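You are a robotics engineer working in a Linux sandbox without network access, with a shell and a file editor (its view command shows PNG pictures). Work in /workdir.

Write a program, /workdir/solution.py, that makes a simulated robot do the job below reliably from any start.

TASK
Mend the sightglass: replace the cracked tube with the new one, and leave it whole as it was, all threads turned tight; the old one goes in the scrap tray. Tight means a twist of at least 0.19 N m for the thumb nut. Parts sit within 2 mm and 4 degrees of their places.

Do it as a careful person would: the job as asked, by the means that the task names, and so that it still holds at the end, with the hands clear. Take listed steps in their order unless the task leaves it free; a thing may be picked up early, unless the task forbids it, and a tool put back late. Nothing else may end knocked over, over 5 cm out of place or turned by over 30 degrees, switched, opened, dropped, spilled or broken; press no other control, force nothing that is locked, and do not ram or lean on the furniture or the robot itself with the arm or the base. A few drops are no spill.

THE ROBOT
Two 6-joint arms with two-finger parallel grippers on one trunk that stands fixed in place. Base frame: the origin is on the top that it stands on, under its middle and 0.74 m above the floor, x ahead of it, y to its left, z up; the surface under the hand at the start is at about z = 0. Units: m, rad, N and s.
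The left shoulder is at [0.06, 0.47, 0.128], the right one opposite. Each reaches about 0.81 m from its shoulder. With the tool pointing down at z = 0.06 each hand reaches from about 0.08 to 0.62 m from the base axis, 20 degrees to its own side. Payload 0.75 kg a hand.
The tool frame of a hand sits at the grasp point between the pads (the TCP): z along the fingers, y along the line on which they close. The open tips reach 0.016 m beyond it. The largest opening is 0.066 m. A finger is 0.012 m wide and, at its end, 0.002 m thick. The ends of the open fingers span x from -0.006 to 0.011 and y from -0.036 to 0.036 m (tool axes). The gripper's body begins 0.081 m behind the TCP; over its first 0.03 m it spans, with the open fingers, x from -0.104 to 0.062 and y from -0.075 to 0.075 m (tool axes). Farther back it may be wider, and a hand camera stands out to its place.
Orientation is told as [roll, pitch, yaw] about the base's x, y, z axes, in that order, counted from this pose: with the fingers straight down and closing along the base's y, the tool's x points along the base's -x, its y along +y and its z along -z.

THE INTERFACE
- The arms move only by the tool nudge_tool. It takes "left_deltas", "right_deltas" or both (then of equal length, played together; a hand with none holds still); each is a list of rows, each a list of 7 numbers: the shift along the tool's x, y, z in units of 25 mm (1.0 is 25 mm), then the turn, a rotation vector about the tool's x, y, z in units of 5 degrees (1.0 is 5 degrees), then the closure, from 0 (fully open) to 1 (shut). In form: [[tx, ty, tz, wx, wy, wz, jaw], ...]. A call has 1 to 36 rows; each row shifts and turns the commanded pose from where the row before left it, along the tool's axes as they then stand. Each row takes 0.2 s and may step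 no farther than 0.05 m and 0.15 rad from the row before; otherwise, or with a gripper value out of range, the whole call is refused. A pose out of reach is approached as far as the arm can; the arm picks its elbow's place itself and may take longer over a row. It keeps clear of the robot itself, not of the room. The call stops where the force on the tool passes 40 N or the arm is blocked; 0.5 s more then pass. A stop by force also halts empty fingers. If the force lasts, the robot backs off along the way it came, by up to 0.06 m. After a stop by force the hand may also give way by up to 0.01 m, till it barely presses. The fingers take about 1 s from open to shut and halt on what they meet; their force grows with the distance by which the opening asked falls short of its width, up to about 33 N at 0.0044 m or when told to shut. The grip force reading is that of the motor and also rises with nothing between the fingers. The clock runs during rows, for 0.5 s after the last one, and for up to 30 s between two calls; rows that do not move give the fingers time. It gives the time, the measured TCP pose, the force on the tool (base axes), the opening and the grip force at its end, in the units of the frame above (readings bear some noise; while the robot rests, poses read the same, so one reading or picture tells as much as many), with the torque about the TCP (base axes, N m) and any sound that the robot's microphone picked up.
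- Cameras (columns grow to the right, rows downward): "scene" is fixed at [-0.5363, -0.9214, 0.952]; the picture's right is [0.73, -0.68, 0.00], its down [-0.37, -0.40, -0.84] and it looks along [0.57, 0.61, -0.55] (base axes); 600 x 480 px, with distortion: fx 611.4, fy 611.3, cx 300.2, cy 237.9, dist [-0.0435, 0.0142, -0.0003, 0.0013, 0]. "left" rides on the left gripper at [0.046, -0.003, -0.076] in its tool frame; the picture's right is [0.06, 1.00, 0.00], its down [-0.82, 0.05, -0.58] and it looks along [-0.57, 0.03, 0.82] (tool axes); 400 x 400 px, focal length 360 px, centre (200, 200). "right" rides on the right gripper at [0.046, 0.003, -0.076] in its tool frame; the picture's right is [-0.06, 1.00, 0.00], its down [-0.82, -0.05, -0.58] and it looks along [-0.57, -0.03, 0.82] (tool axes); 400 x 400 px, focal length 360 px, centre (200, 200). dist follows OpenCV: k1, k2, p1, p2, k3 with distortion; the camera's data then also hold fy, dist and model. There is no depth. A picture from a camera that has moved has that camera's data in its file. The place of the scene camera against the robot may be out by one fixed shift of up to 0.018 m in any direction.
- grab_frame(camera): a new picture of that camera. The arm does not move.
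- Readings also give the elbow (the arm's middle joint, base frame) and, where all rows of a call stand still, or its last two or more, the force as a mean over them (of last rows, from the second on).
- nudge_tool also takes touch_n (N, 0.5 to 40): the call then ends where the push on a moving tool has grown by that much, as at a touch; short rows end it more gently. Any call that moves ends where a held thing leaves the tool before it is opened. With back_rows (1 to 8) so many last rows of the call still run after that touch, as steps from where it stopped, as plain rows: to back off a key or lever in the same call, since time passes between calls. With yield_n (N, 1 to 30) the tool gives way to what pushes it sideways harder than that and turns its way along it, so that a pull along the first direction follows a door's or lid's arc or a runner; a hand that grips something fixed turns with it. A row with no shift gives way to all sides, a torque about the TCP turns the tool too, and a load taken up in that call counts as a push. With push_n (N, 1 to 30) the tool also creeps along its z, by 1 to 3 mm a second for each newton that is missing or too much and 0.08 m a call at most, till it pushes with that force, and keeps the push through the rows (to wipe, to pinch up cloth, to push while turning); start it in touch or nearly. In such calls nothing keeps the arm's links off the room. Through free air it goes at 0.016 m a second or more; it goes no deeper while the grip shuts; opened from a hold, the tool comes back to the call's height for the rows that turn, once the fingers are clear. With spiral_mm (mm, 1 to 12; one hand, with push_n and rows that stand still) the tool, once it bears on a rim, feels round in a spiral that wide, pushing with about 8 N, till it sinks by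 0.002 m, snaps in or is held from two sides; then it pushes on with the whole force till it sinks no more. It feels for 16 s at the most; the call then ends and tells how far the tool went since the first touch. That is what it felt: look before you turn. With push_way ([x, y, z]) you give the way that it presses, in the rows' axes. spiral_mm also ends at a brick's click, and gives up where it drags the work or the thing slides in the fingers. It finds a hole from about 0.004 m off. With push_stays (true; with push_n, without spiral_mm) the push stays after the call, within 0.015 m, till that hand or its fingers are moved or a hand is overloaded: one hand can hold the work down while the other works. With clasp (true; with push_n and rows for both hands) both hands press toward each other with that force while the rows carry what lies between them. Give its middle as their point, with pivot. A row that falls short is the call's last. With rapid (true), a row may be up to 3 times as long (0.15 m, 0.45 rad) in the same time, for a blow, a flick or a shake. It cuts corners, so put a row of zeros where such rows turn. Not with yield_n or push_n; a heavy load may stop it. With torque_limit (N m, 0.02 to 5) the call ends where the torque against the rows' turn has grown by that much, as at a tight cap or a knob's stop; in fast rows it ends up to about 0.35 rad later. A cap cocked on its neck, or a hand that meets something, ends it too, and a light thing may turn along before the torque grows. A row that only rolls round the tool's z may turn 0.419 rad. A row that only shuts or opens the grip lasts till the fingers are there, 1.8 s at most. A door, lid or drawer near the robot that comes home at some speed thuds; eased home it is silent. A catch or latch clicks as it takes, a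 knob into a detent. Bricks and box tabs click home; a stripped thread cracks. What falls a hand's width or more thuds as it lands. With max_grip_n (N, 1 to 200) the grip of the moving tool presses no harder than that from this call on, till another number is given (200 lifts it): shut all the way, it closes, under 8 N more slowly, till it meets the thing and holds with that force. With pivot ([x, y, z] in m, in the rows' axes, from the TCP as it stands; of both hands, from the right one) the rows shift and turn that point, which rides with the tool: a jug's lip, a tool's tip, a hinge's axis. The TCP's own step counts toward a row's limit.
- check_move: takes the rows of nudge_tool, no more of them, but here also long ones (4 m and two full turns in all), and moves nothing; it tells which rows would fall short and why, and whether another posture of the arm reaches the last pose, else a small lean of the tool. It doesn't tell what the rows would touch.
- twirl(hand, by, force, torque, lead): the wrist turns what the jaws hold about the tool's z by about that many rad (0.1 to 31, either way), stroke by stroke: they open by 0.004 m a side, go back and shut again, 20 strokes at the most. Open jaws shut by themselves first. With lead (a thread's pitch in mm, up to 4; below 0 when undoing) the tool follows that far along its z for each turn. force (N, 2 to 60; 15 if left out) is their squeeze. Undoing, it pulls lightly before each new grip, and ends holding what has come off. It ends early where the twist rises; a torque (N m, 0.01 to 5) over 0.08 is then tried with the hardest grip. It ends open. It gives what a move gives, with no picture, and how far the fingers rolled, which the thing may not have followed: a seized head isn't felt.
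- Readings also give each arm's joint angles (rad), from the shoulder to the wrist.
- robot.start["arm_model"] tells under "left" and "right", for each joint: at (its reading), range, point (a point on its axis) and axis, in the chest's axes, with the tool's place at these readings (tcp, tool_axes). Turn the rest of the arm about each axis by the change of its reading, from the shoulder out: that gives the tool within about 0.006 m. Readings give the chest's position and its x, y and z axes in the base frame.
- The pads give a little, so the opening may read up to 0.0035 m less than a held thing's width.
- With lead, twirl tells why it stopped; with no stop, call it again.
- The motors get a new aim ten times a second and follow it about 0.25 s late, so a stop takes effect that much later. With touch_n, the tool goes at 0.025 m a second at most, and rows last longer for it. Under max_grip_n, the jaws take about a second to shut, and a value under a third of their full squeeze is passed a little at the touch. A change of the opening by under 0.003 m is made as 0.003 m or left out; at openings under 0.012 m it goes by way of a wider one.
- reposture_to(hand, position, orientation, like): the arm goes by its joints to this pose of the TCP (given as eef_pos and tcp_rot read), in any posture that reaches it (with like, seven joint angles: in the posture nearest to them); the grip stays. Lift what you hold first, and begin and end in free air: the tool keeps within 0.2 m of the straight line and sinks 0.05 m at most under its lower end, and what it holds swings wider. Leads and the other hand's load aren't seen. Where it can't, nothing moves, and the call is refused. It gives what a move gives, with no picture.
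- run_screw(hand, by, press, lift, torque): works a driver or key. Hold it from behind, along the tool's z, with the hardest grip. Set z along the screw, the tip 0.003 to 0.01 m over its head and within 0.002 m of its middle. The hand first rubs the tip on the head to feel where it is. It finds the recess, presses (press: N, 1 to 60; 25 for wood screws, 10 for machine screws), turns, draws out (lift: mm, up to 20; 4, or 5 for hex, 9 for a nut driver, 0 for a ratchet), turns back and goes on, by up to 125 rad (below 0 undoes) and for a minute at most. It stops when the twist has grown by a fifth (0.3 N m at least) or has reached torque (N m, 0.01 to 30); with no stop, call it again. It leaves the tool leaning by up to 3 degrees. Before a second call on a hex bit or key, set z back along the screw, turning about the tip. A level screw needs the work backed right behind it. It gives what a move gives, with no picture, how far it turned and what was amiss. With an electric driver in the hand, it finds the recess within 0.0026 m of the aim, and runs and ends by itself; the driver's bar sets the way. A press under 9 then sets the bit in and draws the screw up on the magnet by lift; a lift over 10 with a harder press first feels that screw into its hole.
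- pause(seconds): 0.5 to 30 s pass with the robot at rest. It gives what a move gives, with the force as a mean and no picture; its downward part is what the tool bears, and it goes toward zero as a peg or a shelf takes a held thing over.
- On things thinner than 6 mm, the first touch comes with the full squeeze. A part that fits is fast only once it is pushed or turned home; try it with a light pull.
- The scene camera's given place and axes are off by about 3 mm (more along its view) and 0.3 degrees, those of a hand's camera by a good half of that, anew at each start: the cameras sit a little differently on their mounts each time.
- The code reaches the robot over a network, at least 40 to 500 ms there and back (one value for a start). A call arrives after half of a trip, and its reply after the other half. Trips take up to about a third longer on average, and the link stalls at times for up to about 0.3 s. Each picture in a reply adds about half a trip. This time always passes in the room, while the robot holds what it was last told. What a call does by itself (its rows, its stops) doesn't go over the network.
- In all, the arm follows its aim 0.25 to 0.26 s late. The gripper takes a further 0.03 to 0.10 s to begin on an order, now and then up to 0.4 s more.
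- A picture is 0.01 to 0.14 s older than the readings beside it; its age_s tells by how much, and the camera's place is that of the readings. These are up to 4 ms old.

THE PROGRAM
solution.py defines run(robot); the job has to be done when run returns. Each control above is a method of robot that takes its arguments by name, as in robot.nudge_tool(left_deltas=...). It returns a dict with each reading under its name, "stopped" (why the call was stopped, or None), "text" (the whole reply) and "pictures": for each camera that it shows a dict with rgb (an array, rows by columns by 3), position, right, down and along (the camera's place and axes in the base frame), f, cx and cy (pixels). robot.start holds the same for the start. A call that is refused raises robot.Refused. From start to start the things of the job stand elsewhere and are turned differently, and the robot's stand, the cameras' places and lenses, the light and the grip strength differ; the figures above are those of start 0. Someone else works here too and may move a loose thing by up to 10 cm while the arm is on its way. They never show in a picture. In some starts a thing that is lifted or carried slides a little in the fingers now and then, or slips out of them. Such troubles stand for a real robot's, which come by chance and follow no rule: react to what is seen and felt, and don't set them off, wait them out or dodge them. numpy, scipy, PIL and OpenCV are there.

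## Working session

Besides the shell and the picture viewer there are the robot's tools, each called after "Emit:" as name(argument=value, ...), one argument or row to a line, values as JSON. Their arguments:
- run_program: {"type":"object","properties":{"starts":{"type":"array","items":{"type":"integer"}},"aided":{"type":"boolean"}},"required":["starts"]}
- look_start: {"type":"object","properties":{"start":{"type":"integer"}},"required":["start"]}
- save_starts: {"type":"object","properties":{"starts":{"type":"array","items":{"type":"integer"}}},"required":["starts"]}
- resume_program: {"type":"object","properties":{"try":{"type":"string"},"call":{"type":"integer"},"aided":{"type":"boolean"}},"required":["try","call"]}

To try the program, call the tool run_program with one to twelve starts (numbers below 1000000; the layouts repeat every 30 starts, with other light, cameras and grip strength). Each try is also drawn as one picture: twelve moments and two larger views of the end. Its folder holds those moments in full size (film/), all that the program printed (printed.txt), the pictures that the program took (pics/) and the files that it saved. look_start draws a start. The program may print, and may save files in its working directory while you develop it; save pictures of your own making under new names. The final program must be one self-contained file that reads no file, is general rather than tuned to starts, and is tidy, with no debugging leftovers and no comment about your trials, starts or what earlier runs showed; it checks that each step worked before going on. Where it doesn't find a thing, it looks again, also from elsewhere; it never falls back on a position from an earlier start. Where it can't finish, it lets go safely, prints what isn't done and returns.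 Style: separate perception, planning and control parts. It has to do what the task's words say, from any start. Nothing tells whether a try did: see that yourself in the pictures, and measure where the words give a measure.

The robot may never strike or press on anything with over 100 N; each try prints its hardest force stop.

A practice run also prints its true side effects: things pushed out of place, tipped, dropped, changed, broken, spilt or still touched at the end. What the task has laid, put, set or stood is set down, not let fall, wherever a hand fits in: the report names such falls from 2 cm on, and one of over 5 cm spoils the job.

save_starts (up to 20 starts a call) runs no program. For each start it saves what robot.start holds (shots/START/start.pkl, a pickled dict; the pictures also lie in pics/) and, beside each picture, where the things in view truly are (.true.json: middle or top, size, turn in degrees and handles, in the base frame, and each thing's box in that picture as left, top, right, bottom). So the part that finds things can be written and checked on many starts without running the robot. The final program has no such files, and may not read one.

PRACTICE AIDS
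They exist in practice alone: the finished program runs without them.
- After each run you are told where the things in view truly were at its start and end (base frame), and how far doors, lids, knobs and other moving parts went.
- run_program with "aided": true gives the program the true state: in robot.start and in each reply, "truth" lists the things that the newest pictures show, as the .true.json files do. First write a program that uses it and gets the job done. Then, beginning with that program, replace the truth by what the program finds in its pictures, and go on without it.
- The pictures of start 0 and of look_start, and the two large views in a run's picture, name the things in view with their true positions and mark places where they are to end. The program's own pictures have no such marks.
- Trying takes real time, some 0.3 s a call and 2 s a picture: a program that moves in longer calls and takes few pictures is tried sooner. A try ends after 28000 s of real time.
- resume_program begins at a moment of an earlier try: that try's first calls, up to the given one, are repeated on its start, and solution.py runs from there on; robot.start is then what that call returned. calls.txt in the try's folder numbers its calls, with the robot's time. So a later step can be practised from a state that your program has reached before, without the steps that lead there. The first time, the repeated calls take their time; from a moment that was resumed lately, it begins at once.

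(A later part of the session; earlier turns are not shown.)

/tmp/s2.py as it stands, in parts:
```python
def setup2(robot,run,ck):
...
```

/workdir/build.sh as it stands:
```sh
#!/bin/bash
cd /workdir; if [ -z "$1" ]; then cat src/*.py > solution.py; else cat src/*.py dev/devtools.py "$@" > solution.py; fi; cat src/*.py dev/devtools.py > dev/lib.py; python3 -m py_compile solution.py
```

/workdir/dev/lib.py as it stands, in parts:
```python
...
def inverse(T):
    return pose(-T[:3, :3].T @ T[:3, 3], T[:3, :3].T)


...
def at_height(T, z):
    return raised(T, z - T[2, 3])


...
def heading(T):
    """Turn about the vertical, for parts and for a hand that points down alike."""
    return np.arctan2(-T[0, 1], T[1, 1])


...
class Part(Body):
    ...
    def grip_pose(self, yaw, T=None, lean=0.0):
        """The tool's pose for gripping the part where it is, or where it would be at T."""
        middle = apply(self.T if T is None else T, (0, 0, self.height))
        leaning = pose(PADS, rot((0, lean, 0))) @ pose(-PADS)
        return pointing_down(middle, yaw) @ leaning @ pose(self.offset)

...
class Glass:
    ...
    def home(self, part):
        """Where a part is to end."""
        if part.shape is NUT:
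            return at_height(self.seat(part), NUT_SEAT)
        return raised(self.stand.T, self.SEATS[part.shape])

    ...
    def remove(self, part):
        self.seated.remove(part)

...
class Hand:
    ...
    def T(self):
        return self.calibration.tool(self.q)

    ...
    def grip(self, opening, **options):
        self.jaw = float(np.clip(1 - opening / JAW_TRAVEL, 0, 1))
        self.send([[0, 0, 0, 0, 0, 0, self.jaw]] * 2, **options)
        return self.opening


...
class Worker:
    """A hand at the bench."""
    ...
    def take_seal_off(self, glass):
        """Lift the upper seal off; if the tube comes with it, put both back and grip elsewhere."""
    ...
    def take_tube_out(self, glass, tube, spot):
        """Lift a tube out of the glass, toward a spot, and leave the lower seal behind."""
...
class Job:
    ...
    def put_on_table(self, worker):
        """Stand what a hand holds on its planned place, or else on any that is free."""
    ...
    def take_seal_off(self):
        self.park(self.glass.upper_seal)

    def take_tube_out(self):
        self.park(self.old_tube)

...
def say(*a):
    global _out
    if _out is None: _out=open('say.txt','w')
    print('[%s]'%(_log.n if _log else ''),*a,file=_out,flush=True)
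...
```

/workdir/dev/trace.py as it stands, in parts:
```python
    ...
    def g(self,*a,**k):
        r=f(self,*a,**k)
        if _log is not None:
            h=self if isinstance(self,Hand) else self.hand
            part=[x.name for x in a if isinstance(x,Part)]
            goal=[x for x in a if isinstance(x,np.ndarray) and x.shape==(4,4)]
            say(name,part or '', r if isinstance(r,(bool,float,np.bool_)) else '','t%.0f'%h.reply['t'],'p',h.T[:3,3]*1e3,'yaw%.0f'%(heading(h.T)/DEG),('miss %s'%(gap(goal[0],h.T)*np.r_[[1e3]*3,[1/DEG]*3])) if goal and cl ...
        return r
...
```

Emit:
run_program(
  starts=[276,287,288,289,291,292,360,365],
  aided=true,
)

```text
start 276: the program ran to its end; ended at 1506 s after 904 calls; force stops 0; side effects: none; picture: runs/170_start276/film.png
truly, at the start (base frame, m): new tube middle [0.13, 0.277, 0.038], turned -169.0 degrees; top flange middle [0.12, 0.11, 0.152], turned -90.0 degrees; thumb nut middle [0.164, 0.11, 0.164], turned -90.0 degrees; thumb nut middle [0.098, 0.148, 0.164], turned -90.0 degrees; thumb nut middle [0.098, 0.072, 0.164], turned -90.0 degrees; cracked tube middle [0.12, 0.11, 0.099], turned -90.0 degrees; leaflet middle [0.433, 0.25, 0.133], turned -88.0 degrees
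truly, at the end (base frame, m): rubber seal middle [0.121, 0.11, 0.063], turned -90.0 degrees; new tube middle [0.121, 0.11, 0.099], turned 180.0 degrees; rubber seal middle [0.121, 0.111, 0.134], turned 91.0 degrees; top flange middle [-0.03, 0.261, 0.017], turned -89.0 degrees; thumb nut middle [-0.111, 0.171, 0.018], turned -38.0 degrees; thumb nut middle [-0.132, 0.321, 0.018], turned -59.0 degrees; cracked tube middle [0.138, -0.06, 0.038], turned -93.0 degrees; leaflet middle [0.433, 0.25, 0.133], turned -88.0 degrees; can bell middle [-0.15, 0.09, 0.015], turned -77.0 degrees; scrap tray middle [0.013, -0.22, 0.02], turned -106.0 degrees
[260] RES old 20 free 10 w6.9 6.9 6.9 -1,-1,-1,-1,-1 [(0.099, 0)] [(0.099, 0)] seal tilt [178] [ 1. -1. -0.]
[460] RES new 20 free 10 w6.9 6.9 6.9 -1,-2,-0,-0,-0 [(0.099, 0)] [(0.099, 0)] seal tilt [179] [-0. -1. -0.]
[531] NOTE seated upper seal False 0.76 TRUE [0.12, 0.108] foot 0.129 tilt 180
[570] NOTE seated new tube False 0.75 TRUE [0.12, 0.109] foot 0.061 tilt 0
[631] NOTE seated upper seal False 0.81 TRUE [0.12, 0.107] foot 0.129 tilt 180
[673] NOTE seated new tube False 0.74 TRUE [0.12, 0.108] foot 0.061 tilt 0
[759] RES new 14 free 7 w6.9 6.9 6.9 1,-2,-2,-1,-1 [(0.099, 0)] [(0.099, 0)] seal tilt [179] [-0. -1. -0.]
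[843] RES new 20 free 10 w6.9 6.9 6.9 -1,-2,-0,-1,-1 [(0.099, 0)] [(0.099, 0)] seal tilt [177] [-1. -2. -0.]

start 287: the program ran to its end; ended at 1553 s after 1042 calls; force stops 0; side effects: none; picture: runs/170_start287/film.png
truly, at the start (base frame, m): new tube middle [0.189, 0.287, 0.038], turned -165.0 degrees; top flange middle [0.17, 0.11, 0.152], turned -90.0 degrees; thumb nut middle [0.214, 0.11, 0.164], turned -90.0 degrees; thumb nut middle [0.148, 0.148, 0.164], turned -90.0 degrees; thumb nut middle [0.148, 0.072, 0.164], turned -90.0 degrees; cracked tube middle [0.17, 0.11, 0.099], turned -90.0 degrees; scrap tray top [0.324, -0.083, 0.004], turned -74.0 degrees; leaflet middle [0.365, 0.287, 0.133], turned -84.0 degrees
truly, at the end (base frame, m): rubber seal middle [0.17, 0.11, 0.063], turned -88.0 degrees; new tube middle [0.17, 0.11, 0.099], turned -178.0 degrees; rubber seal middle [0.171, 0.11, 0.134], turned 125.0 degrees; top flange middle [0.01, 0.232, 0.017], turned -74.0 degrees; thumb nut middle [-0.1, 0.191, 0.018], turned -49.0 degrees; thumb nut middle [0.119, 0.251, 0.018], turned -53.0 degrees; thumb nut middle [-0.032, 0.14, 0.018], turned -68.0 degrees; cracked tube middle [0.148, -0.058, 0.038], turned -105.0 degrees; scrap tray top [0.324, -0.083, 0.004], turned -74.0 degrees; leaflet middle [0.365, 0.287, 0.133], turned -84.0 degrees; scrap tray middle [0.324, -0.083, 0.02], turned -74.0 degrees; can bell middle [-0.1, 0.09, 0.015], turned -77.0 degrees
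[261] RES old 20 free 10 w7.0 7.0 7.0 -1,-1,-1,-1,-1 [(0.1, 2)] [(0.099, 0)] seal tilt [178] [ 0. -1. -0.]
[440] RES new 20 free 10 w7.0 7.0 7.0 -2,-1,-0,-0,-0 [(0.099, 0)] [(0.099, 0)] seal tilt [176] [-0. -1. -0.]
[462] NOTE seated new tube False 0.74 TRUE [0.171, 0.111] foot 0.061 tilt 0
[560] NOTE seated upper seal False 0.82 TRUE [0.17, 0.108] foot 0.129 tilt 180
[605] NOTE seated new tube False 0.74 TRUE [0.17, 0.109] foot 0.061 tilt 0
[641] NOTE seated new tube False 0.72 TRUE [0.171, 0.111] foot 0.061 tilt 0
[667] NOTE seated new tube False 0.74 TRUE [0.17, 0.111] foot 0.061 tilt 0
[756] RES new 14 free 7 w6.8 6.6 6.8 -1,-1,-1,-0,-0 [(0.099, 0)] [(0.099, 0)] seal tilt [179] [ 0. -0. -0.]
[784] NOTE seated new tube False 0.75 TRUE [0.171, 0.112] foot 0.061 tilt 0
[812] NOTE seated new tube False 0.74 TRUE [0.17, 0.109] foot 0.061 tilt 0
[858] NOTE seated new tube False 0.74 TRUE [0.17, 0.111] foot 0.061 tilt 0
[936] RES new 20 CAME 10 w6.6 6.5 6.5 -1,-0,-1,-1,-0 [(0.109, 18)] [(0.122, 3)] seal tilt [177] [-0. -1. -0.]
[981] RES new 20 free 10 w6.6 6.6 6.6 -1,1,0,1,1 [(0.099, 0)] [(0.099, 0)] seal tilt [177] [ 1. -0. -0.]

start 288: the program ran to its end; ended at 1026 s after 688 calls; force stops 2, the hardest at 48 N; side effects: none; picture: runs/170_start288/film.png
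truly, at the start (base frame, m): rubber seal middle [0.12, 0.11, 0.063], turned -90.0 degrees; new tube middle [0.065, 0.303, 0.038], turned 127.0 degrees; top flange middle [0.12, 0.11, 0.152], turned -90.0 degrees; thumb nut middle [0.164, 0.11, 0.164], turned -90.0 degrees; thumb nut middle [0.098, 0.148, 0.164], turned -90.0 degrees; thumb nut middle [0.098, 0.072, 0.164], turned -90.0 degrees; cracked tube middle [0.12, 0.11, 0.099], turned -90.0 degrees; scrap tray top [0.261, -0.081, 0.004], turned -124.0 degrees; leaflet middle [0.375, 0.312, 0.133], turned -75.0 degrees
truly, at the end (base frame, m): rubber seal middle [-0.119, 0.33, 0.006], turned -148.0 degrees; new tube middle [0.193, 0.021, 0.038], turned -63.0 degrees; rubber seal middle [0.218, -0.092, 0.01], turned -123.0 degrees; top flange middle [-0.046, 0.219, 0.017], turned -107.0 degrees; thumb nut middle [0.186, 0.268, 0.018], turned 7.0 degrees; thumb nut middle [0.126, 0.257, 0.018], turned -61.0 degrees; thumb nut middle [0.226, 0.228, 0.018], turned 17.0 degrees; cracked tube middle [0.154, -0.042, 0.038], turned -91.0 degrees; scrap tray top [0.263, -0.082, 0.004], turned -125.0 degrees; leaflet middle [0.375, 0.312, 0.133], turned -75.0 degrees; scrap tray middle [0.263, -0.082, 0.02], turned -125.0 degrees; can bell middle [-0.15, 0.09, 0.015], turned -77.0 degrees
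[256] RES old 20 free 10 w7.0 7.0 7.0 0,-1,-1,-1,-1 [(0.1, 3)] [(0.099, 0)] seal tilt [178] [ 0. -2. -0.]
[390] NOTE near miss 5 at 50/79 ends 40 16 insert
[432]   hold upper seal [-0.24  1.   -5.21  0.51 -1.91 -0.01] NOTE slid
[432] RES new 20 CAME 10 w7.0 6.6 6.6 -2,-2,-1,1,1 [(0.11, 14)] [(0.121, 6)] seal tilt [174] [-0. -5. -2.]
[509] RES new 20 free 10 w6.6 6.6 6.6 -1,-1,0,-0,1 [(0.1, 3)] [(0.099, 0)] seal tilt [171] [ 1. -2. -0.]
[531] NOTE seated new tube False 0.73 TRUE [0.12, 0.112] foot 0.061 tilt 0
[647]   hold upper seal [-0.51  0.96 -4.27  0.42 -2.63 -0.01] NOTE slid
[647] RES new 14 CAME 7 w6.6 6.6 6.6 -1,-2,-3,0,0 [(0.107, 9)] [(0.122, 5)] seal tilt [175] [-1. -4. -3.]
[680]   hold upper seal [-0.2   0.45 -2.44 -0.72  4.02 -0.03] NOTE slid
[680] RES new 14 free 7 w6.6 6.6 6.6 -1,-1,-1,-1,0 [(0.11, 16)] [(0.125, 5)] seal tilt [175] [-0. -2.  4.]
[688] FAILED Dropped()

start 289: the program ran to its end; ended at 882 s after 528 calls; force stops 17, the hardest at 58 N; side effects: sg seal is still touched; sg tube is still touched; picture: runs/170_start289/film.png
truly, at the start (base frame, m): new tube middle [0.18, 0.397, 0.038], turned 94.0 degrees; top flange middle [0.17, 0.11, 0.152], turned -90.0 degrees; thumb nut middle [0.214, 0.11, 0.164], turned -90.0 degrees; thumb nut middle [0.148, 0.148, 0.164], turned -90.0 degrees; thumb nut middle [0.148, 0.072, 0.164], turned -90.0 degrees; cracked tube middle [0.17, 0.11, 0.099], turned -90.0 degrees; scrap tray top [0.129, -0.194, 0.004], turned -79.0 degrees; leaflet middle [0.38, 0.432, 0.133], turned -79.0 degrees
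truly, at the end (base frame, m): rubber seal middle [0.085, 0.044, 0.006], turned -49.0 degrees; new tube middle [0.156, 0.218, 0.043], turned -140.0 degrees; rubber seal middle [0.164, 0.218, 0.082], turned -142.0 degrees; top flange middle [0.009, 0.248, 0.017], turned -89.0 degrees; thumb nut middle [0.364, 0.115, 0.013], turned -76.0 degrees; cracked tube middle [0.304, -0.008, 0.038], turned -74.0 degrees; scrap tray top [0.129, -0.194, 0.004], turned -79.0 degrees; can bell middle [-0.1, 0.09, 0.015], turned -77.0 degrees; leaflet middle [0.38, 0.432, 0.133], turned -79.0 degrees; scrap tray middle [0.129, -0.194, 0.02], turned -79.0 degrees
[257] RES old 20 free 10 w6.8 6.8 6.8 -1,-1,-1,-2,-2 [(0.099, 0)] [(0.099, 0)] seal tilt [179] [-1. -1. -0.]
[307]   hold cracked tube [-2.28  0.16  4.54 -0.04 -1.06 -0.  ] NOTE slid
[443] RES new 20 free 10 w6.5 6.1 6.1 -1,0,-0,-1,-1 [(0.11, 11)] [(0.124, 9)] seal tilt [172] [-1. -2.  0.]
[447]   hold upper seal [ 1.26  0.31 -1.15  0.85  4.44  0.03] NOTE slid
[478]   hold upper seal [-0.5   0.53 -1.59  0.31  4.87  0.01] NOTE slid
[492]   hold upper seal [-0.07  0.05 -4.4   1.12  0.4  -0.  ] NOTE slid
[512]   hold upper seal [-2.12 -0.25 -8.11  0.01 -0.49  0.  ] NOTE slid
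[518]   hold upper seal [ 1.03  0.34  5.21  0.   -6.86 -0.  ] NOTE slid
[526]   hold upper seal [-1.99  0.34 -3.19 -0.05 -8.77  0.  ] NOTE slid
[528] FAILED Unfinished('the upper seal cannot be put down')

start 291: the program ran to its end; ended at 1184 s after 711 calls; force stops 0; side effects: none; picture: runs/170_start291/film.png
truly, at the start (base frame, m): new tube middle [0.166, 0.247, 0.038], turned -177.0 degrees; top flange middle [0.17, 0.11, 0.152], turned -90.0 degrees; thumb nut middle [0.214, 0.11, 0.164], turned -90.0 degrees; thumb nut middle [0.148, 0.148, 0.164], turned -90.0 degrees; thumb nut middle [0.148, 0.072, 0.164], turned -90.0 degrees; cracked tube middle [0.17, 0.11, 0.099], turned -90.0 degrees; scrap tray top [0.261, -0.157, 0.004], turned -57.0 degrees; leaflet middle [0.405, 0.292, 0.133], turned -97.0 degrees; scrap tray middle [0.261, -0.157, 0.02], turned -57.0 degrees
truly, at the end (base frame, m): rubber seal middle [0.17, 0.109, 0.064], turned -91.0 degrees; new tube middle [0.169, 0.116, 0.102], turned 109.0 degrees; rubber seal middle [0.168, 0.126, 0.136], turned -149.0 degrees; top flange middle [0.008, 0.23, 0.017], turned -104.0 degrees; thumb nut middle [0.229, 0.329, 0.018], turned 12.0 degrees; thumb nut middle [-0.101, 0.19, 0.018], turned -34.0 degrees; thumb nut middle [0.271, 0.539, 0.018], turned 83.0 degrees; cracked tube middle [0.236, -0.022, 0.038], turned -104.0 degrees; scrap tray top [0.261, -0.157, 0.004], turned -57.0 degrees; leaflet middle [0.405, 0.292, 0.133], turned -97.0 degrees; can bell middle [-0.1, 0.09, 0.015], turned -77.0 degrees; scrap tray middle [0.261, -0.157, 0.02], turned -57.0 degrees
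[257] RES old 20 free 10 w7.0 7.0 7.0 -0,-1,-1,-1,-0 [(0.099, 0)] [(0.099, 0)] seal tilt [178] [ 0. -1. -0.]
[443] RES new 20 free 10 w7.0 7.0 6.6 1,-2,0,-0,-1 [(0.099, 0)] [(0.099, 0)] seal tilt [177] [-0. -2. -0.]
[466] NOTE seated new tube False 0.74 TRUE [0.171, 0.111] foot 0.061 tilt 0
[566] RES new 14 CAME 7 w6.6 6.6 6.6 1,-1,-1,1,0 [(0.106, 7)] [(0.122, 5)] seal tilt [175] [-1. -1. -0.]
[711] FAILED Unfinished('the upper seal could not be gripped')

start 292: the program ran to its end; ended at 1398 s after 837 calls; force stops 14, the hardest at 54 N; side effects: sg seal is still touched; sg tube is still touched; picture: runs/170_start292/film.png
truly, at the start (base frame, m): new tube middle [-0.006, 0.256, 0.038], turned -114.0 degrees; top flange middle [0.17, 0.11, 0.152], turned -90.0 degrees; thumb nut middle [0.214, 0.11, 0.164], turned -90.0 degrees; thumb nut middle [0.148, 0.148, 0.164], turned -90.0 degrees; thumb nut middle [0.148, 0.072, 0.164], turned -90.0 degrees; cracked tube middle [0.17, 0.11, 0.099], turned -90.0 degrees; scrap tray top [0.317, -0.196, 0.004], turned -51.0 degrees; leaflet middle [0.413, 0.362, 0.133], turned -96.0 degrees; scrap tray middle [0.317, -0.196, 0.02], turned -51.0 degrees
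truly, at the end (base frame, m): rubber seal middle [0.171, 0.11, 0.064], turned -73.0 degrees; new tube middle [0.323, 0.042, 0.038], turned -133.0 degrees; rubber seal middle [0.322, 0.043, 0.074], turned 137.0 degrees; top flange middle [0.195, 0.288, 0.017], turned -136.0 degrees; thumb nut middle [-0.084, 0.302, 0.018], turned -72.0 degrees; thumb nut middle [0.104, 0.25, 0.018], turned -33.0 degrees; thumb nut middle [0.056, 0.208, 0.018], turned 105.0 degrees; cracked tube middle [0.275, -0.034, 0.038], turned -99.0 degrees; scrap tray top [0.317, -0.196, 0.004], turned -51.0 degrees; scrap tray middle [0.317, -0.196, 0.02], turned -51.0 degrees; leaflet middle [0.413, 0.362, 0.133], turned -96.0 degrees; can bell middle [-0.1, 0.09, 0.015], turned -77.0 degrees
[267] RES old 20 free 10 w7.0 7.0 7.0 -1,-1,-1,-0,-0 [(0.099, 0)] [(0.099, 0)] seal tilt [179] [-0. -1. -0.]
[271]   hold upper seal [-1.84 -1.34 -4.63 -0.02 -4.08  0.  ] NOTE slid
[329]   hold cracked tube [-4.03  0.84 -0.35 -0.74 -2.95  0.03] NOTE slid
[427] NOTE seated new tube False 0.73 
[516] RES new 20 free 10 w7.0 7.0 6.7 -2,-0,0,1,1 [(0.099, 0)] [(0.099, 0)] seal tilt [177] [ 0. -2. -0.]
[607] RES new 14 CAME 7 w5.8 5.8 5.8 -2,-1,-0,1,1 [(0.107, 9)] [(0.122, 5)] seal tilt [176] [ 0. -2. -0.]
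[721] RES new 14 free 7 w7.0 7.0 7.0 -0,1,0,1,0 [(0.107, 14)] [(0.121, 3)] seal tilt [177] [-1. -1.  1.]
[746]   hold upper seal [-0.5  -0.02 -4.58  0.52 -0.04 -0.  ] NOTE slid
[837] FAILED Unfinished('the upper seal cannot be put down')

start 360: the program ran to its end; ended at 1223 s after 842 calls; force stops 0; side effects: none; picture: runs/170_start360/film.png
truly, at the start (base frame, m): new tube middle [0.271, 0.253, 0.038], turned 127.0 degrees; top flange middle [0.22, 0.11, 0.152], turned -90.0 degrees; thumb nut middle [0.264, 0.11, 0.164], turned -90.0 degrees; thumb nut middle [0.198, 0.148, 0.164], turned -90.0 degrees; thumb nut middle [0.198, 0.072, 0.164], turned -90.0 degrees; cracked tube middle [0.22, 0.11, 0.099], turned -90.0 degrees; scrap tray top [0.143, -0.185, 0.004], turned -78.0 degrees; leaflet middle [0.513, 0.299, 0.133], turned -92.0 degrees
truly, at the end (base frame, m): rubber seal middle [0.22, 0.11, 0.063], turned -89.0 degrees; new tube middle [0.22, 0.11, 0.099], turned 100.0 degrees; rubber seal middle [0.219, 0.11, 0.134], turned 157.0 degrees; top flange middle [0.055, 0.24, 0.017], turned -105.0 degrees; thumb nut middle [0.175, 0.27, 0.018], turned -72.0 degrees; thumb nut middle [-0.054, 0.283, 0.018], turned -72.0 degrees; cracked tube middle [0.113, -0.063, 0.038], turned -119.0 degrees; scrap tray top [0.143, -0.185, 0.004], turned -78.0 degrees; scrap tray middle [0.143, -0.185, 0.02], turned -78.0 degrees; leaflet middle [0.513, 0.299, 0.133], turned -92.0 degrees
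[266] RES old 20 free 10 w6.8 6.8 7.0 -1,-1,-1,-1,-1 [(0.099, 0)] [(0.099, 0)] seal tilt [179] [ 0. -1. -0.]
[393] NOTE seated new tube False 0.75 TRUE [0.221, 0.11] foot 0.061 tilt 0
[423] NOTE seated new tube False 0.76 TRUE [0.22, 0.109] foot 0.061 tilt 0
[496] RES new 20 free 10 w6.8 6.8 6.8 -0,-1,-1,-1,-1 [(0.099, 0)] [(0.099, 0)] seal tilt [176] [ 0. -2. -0.]
[519] NOTE seated new tube False 0.75 TRUE [0.22, 0.112] foot 0.061 tilt 0
[619] RES new 14 free 7 w7.0 6.8 6.8 -1,-1,-0,-0,0 [(0.099, 0)] [(0.099, 0)] seal tilt [179] [-1. -1. -0.]
[644] NOTE seated new tube False 0.72 TRUE [0.22, 0.112] foot 0.061 tilt 0
[727] RES new 20 free 10 w6.8 6.6 6.8 -1,-1,-1,-1,-1 [(0.099, 0)] [(0.099, 0)] seal tilt [178] [ 0. -1. -0.]
[753] NOTE seated new tube False 0.74 TRUE [0.22, 0.111] foot 0.061 tilt 0

start 365: the program ran to its end; ended at 1634 s after 971 calls; force stops 0; side effects: none; picture: runs/170_start365/film.png
truly, at the start (base frame, m): new tube middle [0.015, 0.102, 0.038], turned 33.0 degrees; top flange middle [0.17, 0.11, 0.152], turned -90.0 degrees; thumb nut middle [0.214, 0.11, 0.164], turned -90.0 degrees; thumb nut middle [0.148, 0.148, 0.164], turned -90.0 degrees; thumb nut middle [0.148, 0.072, 0.164], turned -90.0 degrees; cracked tube middle [0.17, 0.11, 0.099], turned -90.0 degrees; scrap tray top [0.198, -0.226, 0.004], turned -66.0 degrees; leaflet middle [0.453, 0.317, 0.133], turned -81.0 degrees; scrap tray middle [0.198, -0.226, 0.02], turned -66.0 degrees
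truly, at the end (base frame, m): rubber seal middle [0.17, 0.109, 0.063], turned -92.0 degrees; new tube middle [0.17, 0.109, 0.099], turned 14.0 degrees; rubber seal middle [0.17, 0.109, 0.134], turned 149.0 degrees; top flange middle [0.193, 0.293, 0.017], turned -90.0 degrees; thumb nut middle [-0.026, 0.191, 0.018], turned -43.0 degrees; thumb nut middle [-0.047, 0.27, 0.018], turned -51.0 degrees; thumb nut middle [0.273, 0.384, 0.018], turned 43.0 degrees; cracked tube middle [0.304, -0.005, 0.038], turned -76.0 degrees; scrap tray top [0.198, -0.226, 0.004], turned -66.0 degrees; can bell middle [-0.1, 0.09, 0.015], turned -77.0 degrees; leaflet middle [0.453, 0.317, 0.133], turned -81.0 degrees; scrap tray middle [0.198, -0.226, 0.02], turned -66.0 degrees
[286] RES old 20 free 10 w6.8 6.8 6.8 -1,-1,-1,-2,-2 [(0.099, 0)] [(0.099, 0)] seal tilt [178] [ 0. -1. -0.]
[529] RES new 20 free 10 w5.7 5.7 5.7 -1,-0,-1,-0,1 [(0.099, 0)] [(0.099, 0)] seal tilt [177] [ 1. -1. -0.]
[633] RES new 14 free 7 w5.7 5.7 5.7 -1,-0,0,1,0 [(0.099, 0)] [(0.099, 0)] seal tilt [177] [ 0. -2. -0.]
[715] RES new 20 free 10 w5.7 5.7 5.7 -0,2,1,1,0 [(0.099, 0)] [(0.099, 0)] seal tilt [175] [-0. -1.  0.]
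[792] NOTE seated upper seal False 0.83 TRUE [0.171, 0.108] foot 0.129 tilt 180
[899] NOTE near miss 6 at 29/69 ends 29 10 true_up
[901] NOTE seated new tube False 0.77 TRUE [0.17, 0.109] foot 0.061 tilt 0
```

```bash
cd /workdir; cat /tmp/s2.py /tmp/e3.py /tmp/e4.py; sed -n '/^def checkpoint/,$p' dev/devtools.py; ls runs/12[4-9]_start276/*.pkl runs/13*_start276/*.pkl runs/14[5-9]_start285/*.pkl runs/168_start276/*.pkl 2>/dev/null | head -40; for r in 123_start276 144_start285 162_start360; do echo $r; sed -n '262,292p' runs/$r/calls.txt | awk '{printf "%s:%s:%s ",$1,$2,substr($4,1,2)}'; echo; done
```

```text
def setup2(robot,run,ck):
    global _log,SAVE
    now=robot.start
    robot=_log=Log(robot,None)
    job,k0=restore(robot,run,ck)
    for w in (job.left,job.right):
        h=w.hand; h.note(now); h.jaw=0.0; h.load=None
        h.lead=np.clip(h.felt_lead(),-h.BAND,h.BAND); h.pressing=False
    return job
def run(robot):
    job=setup2(robot,'163_start360',287)
    for s in (job.take_tube_out,job.put_tube_in,job.put_seal_on):
        say('=====',s.__name__); s()
    print(''.join(l[:160] for l in open('say.txt') if 'FAILED' in l or 'NOTE' in l or '====' in l))
def run(robot):
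    job=setup2(robot,'163_start365',423); g=job.glass; left=job.left; seal=g.upper_seal
    g.add(seal); left.hand.jaw=1-.04/.066
    print(left.sees_seated(g,seal)); job.park(seal); left.true_up(g)
    for s in (job.put_seal_on,job.put_flange_on):
        say('=====',s.__name__); s()
    print(''.join(l[:160] for l in open('say.txt') if 'FAILED' in l or 'NOTE' in l or '====' in l or 'CENTRE' in l))
def checkpoint(robot,state,tag=''):
    _P(open('ck_%d.pkl'%robot.n,'wb')).dump((robot.start,state)); say('CHECKPOINT',robot.n,tag)
def restore(robot,run,n):
    u=_U(open('/workdir/runs/%s/ck_%d.pkl'%(run,n),'rb')); u.robot=robot; start,state=u.load()
    if robot is not None: robot.start=start; robot.n=n
    state[0].bench.__dict__.setdefault('snags',[])
    for w in (state[0].left,state[0].right): w.__dict__.setdefault('trail',[])
    for t in [*state[0].bench.things,state[0].new_tube]:
        if isinstance(t,Part): t.__dict__.setdefault('upturned',False)
    return state
runs/124_start276/ck_188.pkl
runs/124_start276/ck_19.pkl
runs/124_start276/ck_228.pkl
runs/124_start276/ck_262.pkl
runs/124_start276/ck_315.pkl
runs/124_start276/ck_34.pkl
runs/124_start276/log.pkl
runs/128_start276/log.pkl
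runs/129_start276/log.pkl
runs/131_start276/log.pkl
runs/137_start276/log.pkl
runs/138_start276/log.pkl
runs/139_start276/log.pkl
runs/145_start285/ck_19.pkl
runs/145_start285/ck_202.pkl
runs/145_start285/ck_240.pkl
runs/145_start285/ck_274.pkl
runs/145_start285/ck_322.pkl
runs/145_start285/ck_34.pkl
runs/145_start285/ck_368.pkl
runs/145_start285/ck_438.pkl
runs/145_start285/ck_482.pkl
runs/145_start285/ck_651.pkl
runs/145_start285/ck_926.pkl
runs/145_start285/ck_981.pkl
runs/145_start285/log.pkl
runs/149_start285/log.pkl
runs/168_start276/ck_19.pkl
runs/168_start276/ck_192.pkl
runs/168_start276/ck_229.pkl
runs/168_start276/ck_34.pkl
runs/168_start276/log.pkl
runs/168_start276/snaps.pkl
123_start276
262:541.8:nu 263:543.3:nu 264:544.7:nu 265:546.2:nu 266:547.7:nu 267:548.7:nu 268:550.2:nu 269:552.0:nu 270:552.4:ch 271:552.8:ch 272:558.4:nu 273:558.8:gr 274:560.4:nu 275:563.1:nu 276:564.8:nu 277:566.4:nu 278:568.0:nu 279:569.6:nu 280:571.2:nu 281:572.9:nu 282:574.6:nu 283:576.3:nu 284:578.2:nu 285:579.6:nu 286:581.0:nu 287:582.5:nu 288:584.0:nu 289:585.4:nu 290:587.0:nu 291:588.4:nu 292:589.8:nu 
144_start285
262:570.3:nu 263:571.9:nu 264:573.4:nu 265:575.0:nu 266:576.6:nu 267:577.8:nu 268:579.3:nu 269:581.3:nu 270:581.8:ch 271:582.3:ch 272:587.3:nu 273:587.7:gr 274:589.6:nu 275:592.3:nu 276:594.1:nu 277:595.9:nu 278:597.8:nu 279:599.6:nu 280:601.6:nu 281:603.5:nu 282:605.5:nu 283:606.0:ch 284:606.5:ch 285:608.4:nu 286:608.9:gr 287:610.8:nu 288:613.5:nu 289:615.3:nu 290:617.0:nu 291:618.8:nu 292:620.6:nu 
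162_start360
262:483.0:nu 263:484.4:nu 264:485.9:nu 265:487.3:nu 266:488.6:nu 267:489.8:nu 268:491.1:nu 269:492.3:nu 270:493.2:nu 271:494.4:nu 272:496.1:nu 273:496.3:ch 274:496.5:ch 275:502.1:nu 276:502.3:gr 277:503.0:ch 278:503.3:ch 279:506.6:nu 280:507.8:nu 281:510.3:nu 282:511.8:nu 283:513.2:nu 284:514.6:nu 285:516.1:nu 286:517.6:nu 287:518.8:nu 288:520.1:nu 289:521.3:nu 290:522.6:nu 291:523.8:nu 292:525.1:nu 
```

```bash
cd /workdir && for r in 123_start276 144_start285 162_start360; do echo $r; grep grab runs/$r/calls.txt | awk '{printf "%s ",$1}' | cut -c1-200; echo; ls runs/$r/pics | grep png | cut -c1-5 | tr '\n' ' ' | cut -c1-260; echo; sed -n '222,262p' runs/$r/calls.txt | awk '{printf "%s:%s:%s ",$1,$2,substr($4,1,2)}'; echo; done; grep CHECK runs/124_start276/say.txt runs/145_start285/say.txt runs/163_start360/say.txt | head -20
```

```text
123_start276
1 4 7 10 13 16 19 20 23 26 29 30 34 37 73 91 132 149 184 203 219 238 254 273 304 308 323 333 348 365 380 391 401 411 420 435 

000_l 000_r 000_s 001_s 005_l 008_l 012_l 016_l 019_l 023_l 024_s 028_l 031_l 035_l 036_s 041_l 045_l 092_l 113_l 160_l 179_l 219_l 239_l 256_l 276_l 293_l 313_l 346_l 350_l 366_l 376_l 392_l 409_l 425_l 436_l 447_l 457_l 467_l 482_l 

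222:477.0:nu 223:478.6:nu 224:480.4:nu 225:482.1:nu 226:483.6:nu 227:485.3:nu 228:486.8:nu 229:488.3:nu 230:489.8:nu 231:491.2:nu 232:492.2:nu 233:494.1:nu 234:496.0:nu 235:496.4:ch 236:496.8:ch 237:501.6:nu 238:502.0:gr 239:504.0:nu 240:506.6:nu 241:508.2:nu 242:509.9:nu 243:511.6:nu 244:513.3:nu 245:514.9:nu 246:516.5:nu 247:517.9:nu 248:519.3:nu 249:520.8:nu 250:522.2:nu 251:522.6:ch 252:523.1:ch 253:527.6:nu 254:527.9:gr 255:530.1:nu 256:531.8:nu 257:533.5:nu 258:535.1:nu 259:536.9:nu 260:538.5:nu 261:540.2:nu 262:541.8:nu 
144_start285
1 4 7 10 13 16 19 20 23 26 29 30 34 37 66 87 131 150 183 204 220 239 252 273 286 300 

000_l 000_r 000_s 001_s 005_l 008_l 012_l 016_l 020_l 024_l 025_s 029_l 032_l 036_l 037_s 042_l 047_l 086_l 110_l 161_l 182_l 219_l 242_l 259_l 279_l 293_l 315_l 329_l 344_l 

222:501.2:nu 223:502.9:nu 224:504.7:nu 225:506.7:nu 226:508.4:nu 227:510.2:nu 228:511.9:nu 229:513.5:nu 230:515.1:nu 231:516.7:nu 232:518.2:nu 233:519.4:nu 234:521.0:nu 235:522.9:nu 236:523.5:ch 237:524.0:ch 238:528.8:nu 239:529.2:gr 240:531.5:nu 241:534.3:nu 242:536.0:nu 243:537.8:nu 244:539.6:nu 245:541.4:nu 246:542.9:nu 247:544.5:nu 248:546.0:nu 249:546.6:ch 250:547.1:ch 251:551.4:nu 252:551.9:gr 253:554.4:nu 254:556.1:nu 255:557.9:nu 256:559.7:nu 257:561.6:nu 258:563.4:nu 259:565.2:nu 260:566.9:nu 261:568.7:nu 262:570.3:nu 
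162_start360
1 4 7 10 13 16 19 20 23 26 29 30 34 37 72 90 129 150 181 200 218 239 256 276 300 304 320 331 354 362 366 370 386 405 409 430 447 451 470 487 

000_l 000_r 000_s 001_s 005_l 008_l 012_l 015_l 019_l 022_l 023_s 027_l 030_l 034_l 035_s 040_l 044_l 090_l 111_l 157_l 181_l 216_l 236_l 255_l 277_l 295_l 316_l 342_l 346_l 363_l 374_l 398_l 406_l 411_l 415_l 431_l 451_l 455_l 477_l 495_l 499_l 518_l 536_l 

222:426.2:nu 223:427.9:nu 224:429.4:nu 225:430.9:nu 226:432.4:nu 227:433.8:nu 228:435.1:nu 229:436.3:nu 230:437.6:nu 231:438.9:nu 232:440.3:nu 233:441.1:nu 234:442.4:nu 235:444.0:nu 236:444.2:ch 237:444.5:ch 238:449.1:nu 239:449.3:gr 240:451.0:nu 241:453.5:nu 242:454.9:nu 243:456.4:nu 244:457.9:nu 245:459.3:nu 246:460.6:nu 247:461.8:nu 248:463.2:nu 249:464.5:nu 250:465.7:nu 251:467.0:nu 252:468.2:nu 253:468.5:ch 254:468.7:ch 255:473.3:nu 256:473.5:gr 257:475.5:nu 258:476.9:nu 259:478.4:nu 260:479.9:nu 261:481.3:nu 262:483.0:nu 
runs/124_start276/say.txt:[19] CHECKPOINT 19 find_glass
runs/124_start276/say.txt:[34] CHECKPOINT 34 survey_bench
runs/124_start276/say.txt:[188] CHECKPOINT 188 take_nuts_off
runs/124_start276/say.txt:[228] CHECKPOINT 228 take_flange_off
runs/124_start276/say.txt:[262] CHECKPOINT 262 take_seal_off
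runs/124_start276/say.txt:[315] CHECKPOINT 315 take_tube_out
runs/145_start285/say.txt:[19] CHECKPOINT 19 find_glass
runs/145_start285/say.txt:[34] CHECKPOINT 34 survey_bench
runs/145_start285/say.txt:[202] CHECKPOINT 202 take_nuts_off
runs/145_start285/say.txt:[240] CHECKPOINT 240 take_flange_off
runs/145_start285/say.txt:[274] CHECKPOINT 274 take_seal_off
runs/145_start285/say.txt:[322] CHECKPOINT 322 take_tube_out
runs/145_start285/say.txt:[368] CHECKPOINT 368 put_tube_in
runs/145_start285/say.txt:[438] CHECKPOINT 438 put_seal_on
runs/145_start285/say.txt:[482] CHECKPOINT 482 put_flange_on
runs/145_start285/say.txt:[651] CHECKPOINT 651 put_nuts_on
runs/145_start285/say.txt:[926] CHECKPOINT 926 tighten_nuts
runs/145_start285/say.txt:[981] CHECKPOINT 981 scrap_tube
runs/163_start360/say.txt:[19] CHECKPOINT 19 find_glass
runs/163_start360/say.txt:[34] CHECKPOINT 34 survey_bench
```

```bash
cd /workdir && cat > /tmp/e9.py <<'E'
def run(robot):
    global SAVE
    SAVE=False
    t=robot.start['t']; ck=('163_start360',250) if t<480 else ('124_start276',228) if t<530 else ('145_start285',240)
    job=setup2(robot,*ck); w=job.left; h=w.hand; g=job.glass; seal=g.upper_seal
    tf=Worker.take_from_glass; n=[0]
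    def first(self,glass,part,yaws,depth):
        n[0]+=1
        if n[0]>1: return tf(self,glass,part,yaws,depth)
        h.jaw=1.0; grip=at_height(h.T,0.152); seal.T=g.home(seal); seal.hold=inverse(seal.grip_pose(heading(h.T)))@seal.T
        seal.T=grip@seal.hold; h.load=seal; g.remove(seal); say('NOTE at',h.T[:3,3],h.opening,seal.T[:3,3]-g.home(seal)[:3,3])
    Worker.take_from_glass=first
    try:
        w.take_seal_off(g); job.put_on_table(w); job.take_tube_out()
    except Exception as e: say('FAILED',repr(e))
    print(''.join(l[:150] for l in open('say.txt') if 'FAILED' in l or 'lifts' in l or 'press ' in l[:14] or ('NOTE' in l and 'seek' not in l)))
E
./build.sh dev/trace.py /tmp/s2.py /tmp/e9.py
```

```text
(no output)
```

Emit:
resume_program(
  try="162_start360",
  call=252,
  aided=true,
)

```text
start 360: the program ran to its end; ended at 765 s after 218 calls; force stops 0; side effects: none; picture: runs/171_start360/film.png
truly, at the start (base frame, m): new tube middle [0.271, 0.253, 0.038], turned 127.0 degrees; top flange middle [0.22, 0.11, 0.152], turned -90.0 degrees; thumb nut middle [0.264, 0.11, 0.164], turned -90.0 degrees; thumb nut middle [0.198, 0.148, 0.164], turned -90.0 degrees; thumb nut middle [0.198, 0.072, 0.164], turned -90.0 degrees; cracked tube middle [0.22, 0.11, 0.099], turned -90.0 degrees; scrap tray top [0.143, -0.185, 0.004], turned -78.0 degrees; leaflet middle [0.513, 0.299, 0.133], turned -92.0 degrees
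truly, at the end (base frame, m): rubber seal middle [0.221, 0.11, 0.064], turned -80.0 degrees; new tube middle [0.271, 0.253, 0.038], turned 127.0 degrees; rubber seal middle [0.266, 0.361, 0.006], turned -37.0 degrees; top flange middle [0.056, 0.241, 0.017], turned -75.0 degrees; thumb nut middle [0.347, 0.329, 0.018], turned 45.0 degrees; thumb nut middle [-0.055, 0.282, 0.018], turned -75.0 degrees; cracked tube middle [0.122, -0.06, 0.038], turned -109.0 degrees; scrap tray top [0.143, -0.185, 0.004], turned -78.0 degrees; scrap tray middle [0.143, -0.185, 0.02], turned -78.0 degrees
[250] NOTE at [0.23 0.13 0.17] 0.0068 [-0.  0. -0.]
[251] NOTE lifts True 18.8 w6.8 yaw-30 [(0.103, 11)]
[261] press  True t481 p [230.32 128.04 153.2 ] yaw-30 miss [-0.25  0.02  4.2  -0.23  0.06 -0.16] w6.6 Fz12 Tz-0.01 TRUE [0.22, 0.111] foot 0.13 tilt [281] NOTE lifts True 21.6 w7.0 yaw-151 [(0.124, 8)]
[292] press  True t524 p [224.38  89.17 152.4 ] yaw-150 miss [ 0.06 -1.3   2.66 -0.51 -0.14  0.06] w7.0 Fz14 Tz0.03 TRUE [0.22, 0.109] foot 0.133 tilt[312] NOTE lifts True 20.3 w6.8 yaw-121 [(0.123, 8)]
[327] press  True t569 p [235.17  97.96 153.38] yaw-120 miss [ 1.41 -0.4   3.33 -0.5  -0.36 -0.1 ] w6.8 Fz12 Tz0.07 TRUE [0.221, 0.111] foot 0.129 til[347] NOTE lifts True 20.7 w6.4 yaw75 [(0.121, 5)]
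[362] press  True t620 p [196.67 123.13 151.18] yaw75 miss [ 0.1   0.11  3.47 -0.16 -0.13 -0.05] w6.4 Fz15 Tz0.02 TRUE [0.22, 0.115] foot 0.128 tilt 1[383] NOTE lifts False 23.0 w6.6 yaw-0 [(0.1, 4)]
[400] press  True t672 p [247.7  377.91  22.13] yaw45 miss [ 0.    1.04 22.21 -0.03 -0.08  0.05] w6.6 Fz12 Tz-0.02 TRUE [0.265, 0.36] foot -0.001 tilt[419] press  True t701 p [219.92 112.76 134.87] yaw-0 miss [ 0.34 -1.79  4.84 -0.7  -0.15 -0.12] w42.5 Fz15 Tz-0.02 TRUE [0.221, 0.112] foot 0.061 til[425] press  True t708 p [222.4  110.03 133.96] yaw-1 miss [-1.48 -2.72  4.04 -0.52 -0.24 -0.2 ] w42.2 Fz18 Tz0.03 TRUE [0.222, 0.11] foot 0.061 tilt [432] press  True t718 p [226.3  111.55 134.05] yaw-0 miss [-1.59 -1.17  3.29 -0.51  0.01  0.05] w42.2 Fz18 Tz0.00 TRUE [0.224, 0.111] foot 0.061 tilt[436] press  True t722 p [230.59 110.62 134.65] yaw-0 miss [-1.33 -2.08  3.26 -0.38  0.14  0.18] w42.2 Fz17 Tz-0.02 TRUE [0.227, 0.11] foot 0.06 tilt [465] press  True t761 p [122.78 -62.45  73.73] yaw-30 miss [ 0.54 -1.38 22.86 -0.4   0.    0.08] w42.2 Fz14 Tz0.04 TRUE [0.122, -0.06] foot 0.0 tilt
```

Emit:
resume_program(
  try="144_start285",
  call=248,
  aided=true,
)

```text
start 285: the program ran to its end; ended at 804 s after 154 calls; force stops 0; side effects: none; picture: runs/172_start285/film.png
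truly, at the start (base frame, m): new tube middle [0.248, 0.438, 0.038], turned 176.0 degrees; top flange middle [0.17, 0.11, 0.152], turned -90.0 degrees; thumb nut middle [0.214, 0.11, 0.164], turned -90.0 degrees; thumb nut middle [0.148, 0.148, 0.164], turned -90.0 degrees; thumb nut middle [0.148, 0.072, 0.164], turned -90.0 degrees; cracked tube middle [0.17, 0.11, 0.099], turned -90.0 degrees; scrap tray top [0.086, -0.194, 0.004], turned -64.0 degrees; leaflet middle [0.437, 0.276, 0.133], turned -108.0 degrees
truly, at the end (base frame, m): rubber seal middle [0.171, 0.108, 0.064], turned -90.0 degrees; new tube middle [0.248, 0.438, 0.038], turned 176.0 degrees; rubber seal middle [0.037, 0.247, 0.006], turned -119.0 degrees; top flange middle [0.188, 0.289, 0.017], turned -90.0 degrees; thumb nut middle [-0.023, 0.175, 0.018], turned -30.0 degrees; thumb nut middle [-0.054, 0.245, 0.018], turned -35.0 degrees; thumb nut middle [-0.106, 0.305, 0.018], turned -63.0 degrees; cracked tube middle [0.202, -0.05, 0.038], turned -88.0 degrees; scrap tray top [0.086, -0.194, 0.004], turned -64.0 degrees; scrap tray middle [0.086, -0.194, 0.02], turned -64.0 degrees; can bell middle [-0.1, 0.09, 0.015], turned -77.0 degrees; leaflet middle [0.437, 0.276, 0.133], turned -108.0 degrees
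[240] NOTE at [0.18 0.13 0.16] 0.0068 [ 0. -0. -0.]
[241] NOTE lifts True 7.5 w6.8 yaw-30 [(0.103, 1)]
[251] press  True t563 p [182.84 125.92 154.2 ] yaw-30 miss [ 0.73 -0.36  5.2  -0.22 -0.14 -0.15] w6.8 Fz18 Tz-0.02 TRUE [0.171, 0.109] foot 0.133 til[261] press  True t579 p [183.85 126.01 154.3 ] yaw-30 miss [-0.25 -0.28  5.3  -0.11 -0.08 -0.1 ] w6.8 Fz15 Tz0.01 TRUE [0.172, 0.109] foot 0.133 tilt[272] press  True t597 p [180.81 126.05 154.39] yaw-30 miss [ 0.7  -0.23  5.39 -0.2  -0.21  0.02] w6.8 Fz14 Tz0.03 TRUE [0.169, 0.109] foot 0.133 tilt[280] press  True t610 p [182.17 127.93 154.38] yaw-30 miss [ 0.06 -0.36  5.38 -0.2  -0.02 -0.1 ] w6.8 Fz11 Tz0.05 TRUE [0.17, 0.111] foot 0.133 tilt [295] press  True t635 p [182.53 123.78 149.92] yaw-30 miss [ 0.42 -0.5   0.92 -0.11 -0.07  0.03] w6.8 Fz11 Tz-0.02 TRUE [0.17, 0.107] foot 0.128 tilt[320]  lifts False 22.0 w6.8 yaw-150 [(0.099, 0)]
[337] press  True t707 p [ 36.88 229.85  21.43] yaw-180 miss [ 0.19  0.74 21.3   0.11 -0.    0.16] w6.8 Fz11 Tz-0.02 TRUE [0.037, 0.247] foot 0.0 tilt[354] press  True t739 p [168.74 108.04 136.9 ] yaw-0 miss [ 0.21  0.29  5.22 -0.29 -0.16  0.01] w42.8 Fz12 Tz0.05 TRUE [0.17, 0.107] foot 0.061 tilt [357] press  True t744 p [171.96 107.76 137.57] yaw-1 miss [-0.74 -0.25  5.62 -0.12 -0.22 -0.25] w42.8 Fz18 Tz0.01 TRUE [0.172, 0.107] foot 0.061 tilt[360] press  True t748 p [175.72 107.98 138.54] yaw-1 miss [-0.98 -0.    5.74 -0.45  0.03 -0.23] w42.8 Fz19 Tz-0.08 TRUE [0.174, 0.108] foot 0.061 til[363] press  True t753 p [180.04 107.81 139.37] yaw-1 miss [-0.7  -0.14  5.93 -0.55  0.05 -0.15] w42.8 Fz12 Tz-0.03 TRUE [0.176, 0.108] foot 0.061 til[391] press  True t798 p [200.08 -50.57  77.18] yaw0 miss [ 0.94 -0.35 23.54 -0.6  -0.01  0.21] w42.8 Fz16 Tz0.03 TRUE [0.202, -0.05] foot 0.0 tilt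 0
```

Emit:
resume_program(
  try="123_start276",
  call=250,
  aided=true,
)

```text
start 276: the program ran to its end; ended at 704 s after 117 calls; force stops 0; side effects: none; picture: runs/173_start276/film.png
truly, at the start (base frame, m): new tube middle [0.13, 0.277, 0.038], turned -169.0 degrees; top flange middle [0.12, 0.11, 0.152], turned -90.0 degrees; thumb nut middle [0.164, 0.11, 0.164], turned -90.0 degrees; thumb nut middle [0.098, 0.148, 0.164], turned -90.0 degrees; thumb nut middle [0.098, 0.072, 0.164], turned -90.0 degrees; cracked tube middle [0.12, 0.11, 0.099], turned -90.0 degrees; leaflet middle [0.433, 0.25, 0.133], turned -88.0 degrees
truly, at the end (base frame, m): rubber seal middle [0.12, 0.11, 0.063], turned -92.0 degrees; new tube middle [0.13, 0.277, 0.038], turned -169.0 degrees; top flange middle [-0.032, 0.26, 0.017], turned -90.0 degrees; thumb nut middle [-0.112, 0.17, 0.018], turned -36.0 degrees; thumb nut middle [0.261, 0.389, 0.018], turned 47.0 degrees; thumb nut middle [-0.133, 0.321, 0.018], turned -59.0 degrees; cracked tube middle [0.138, -0.062, 0.038], turned -93.0 degrees; scrap tray middle [0.013, -0.22, 0.02], turned -106.0 degrees; can bell middle [-0.15, 0.09, 0.015], turned -77.0 degrees; leaflet middle [0.433, 0.25, 0.133], turned -88.0 degrees
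[228] NOTE at [0.14 0.13 0.16] 0.0069 [-0.  0. -0.]
[229] NOTE lifts True 9.1 w6.9 yaw-30 [(0.099, 0)]
[239] press  True t537 p [144.25 127.82 151.52] yaw-30 miss [ 0.62 -0.74  2.52 -0.15 -0.05 -0.11] w6.9 Fz14 Tz0.00 TRUE [0.119, 0.111] foot 0.129 tilt[264]  lifts False 22.8 w6.7 yaw-150 [(0.099, 0)]
[282] press  True t606 p [256.92 287.18  22.81] yaw-120 miss [ 0.29  0.46 22.8  -0.07 -0.13 -0.28] w6.7 Fz11 Tz-0.04 TRUE [0.23, 0.3] foot 0.0 tilt 17[299] press  True t634 p [131.94 110.13 136.56] yaw0 miss [ 0.2  -0.2   5.54 -0.23 -0.11  0.  ] w42.9 Fz18 Tz0.00 TRUE [0.12, 0.11] foot 0.061 tilt 0
[303] press  True t640 p [133.79 110.06 136.75] yaw1 miss [-2.1  -0.09  5.12 -0.21  0.27  0.43] w42.9 Fz18 Tz-0.04 TRUE [0.121, 0.11] foot 0.061 tilt [305] press  True t643 p [136.9  109.71 137.63] yaw1 miss [-2.98 -0.46  5.14  0.05  0.47  0.42] w42.9 Fz17 Tz0.00 TRUE [0.123, 0.109] foot 0.061 tilt [308] press  True t647 p [140.88 109.58 138.42] yaw0 miss [-3.05 -0.61  5.28 -0.02  0.43  0.11] w42.9 Fz18 Tz0.00 TRUE [0.125, 0.109] foot 0.061 tilt [315]   hold cracked tube [-4.38  0.5  -0.36 -0.33 -3.06  0.01] NOTE slid
[342] press  True t699 p [150.87 -61.14  75.94] yaw0 miss [ 0.6  -1.13 22.13 -0.34  0.08  0.01] w42.9 Fz11 Tz0.03 TRUE [0.138, -0.062] foot 0.0 tilt 0
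```

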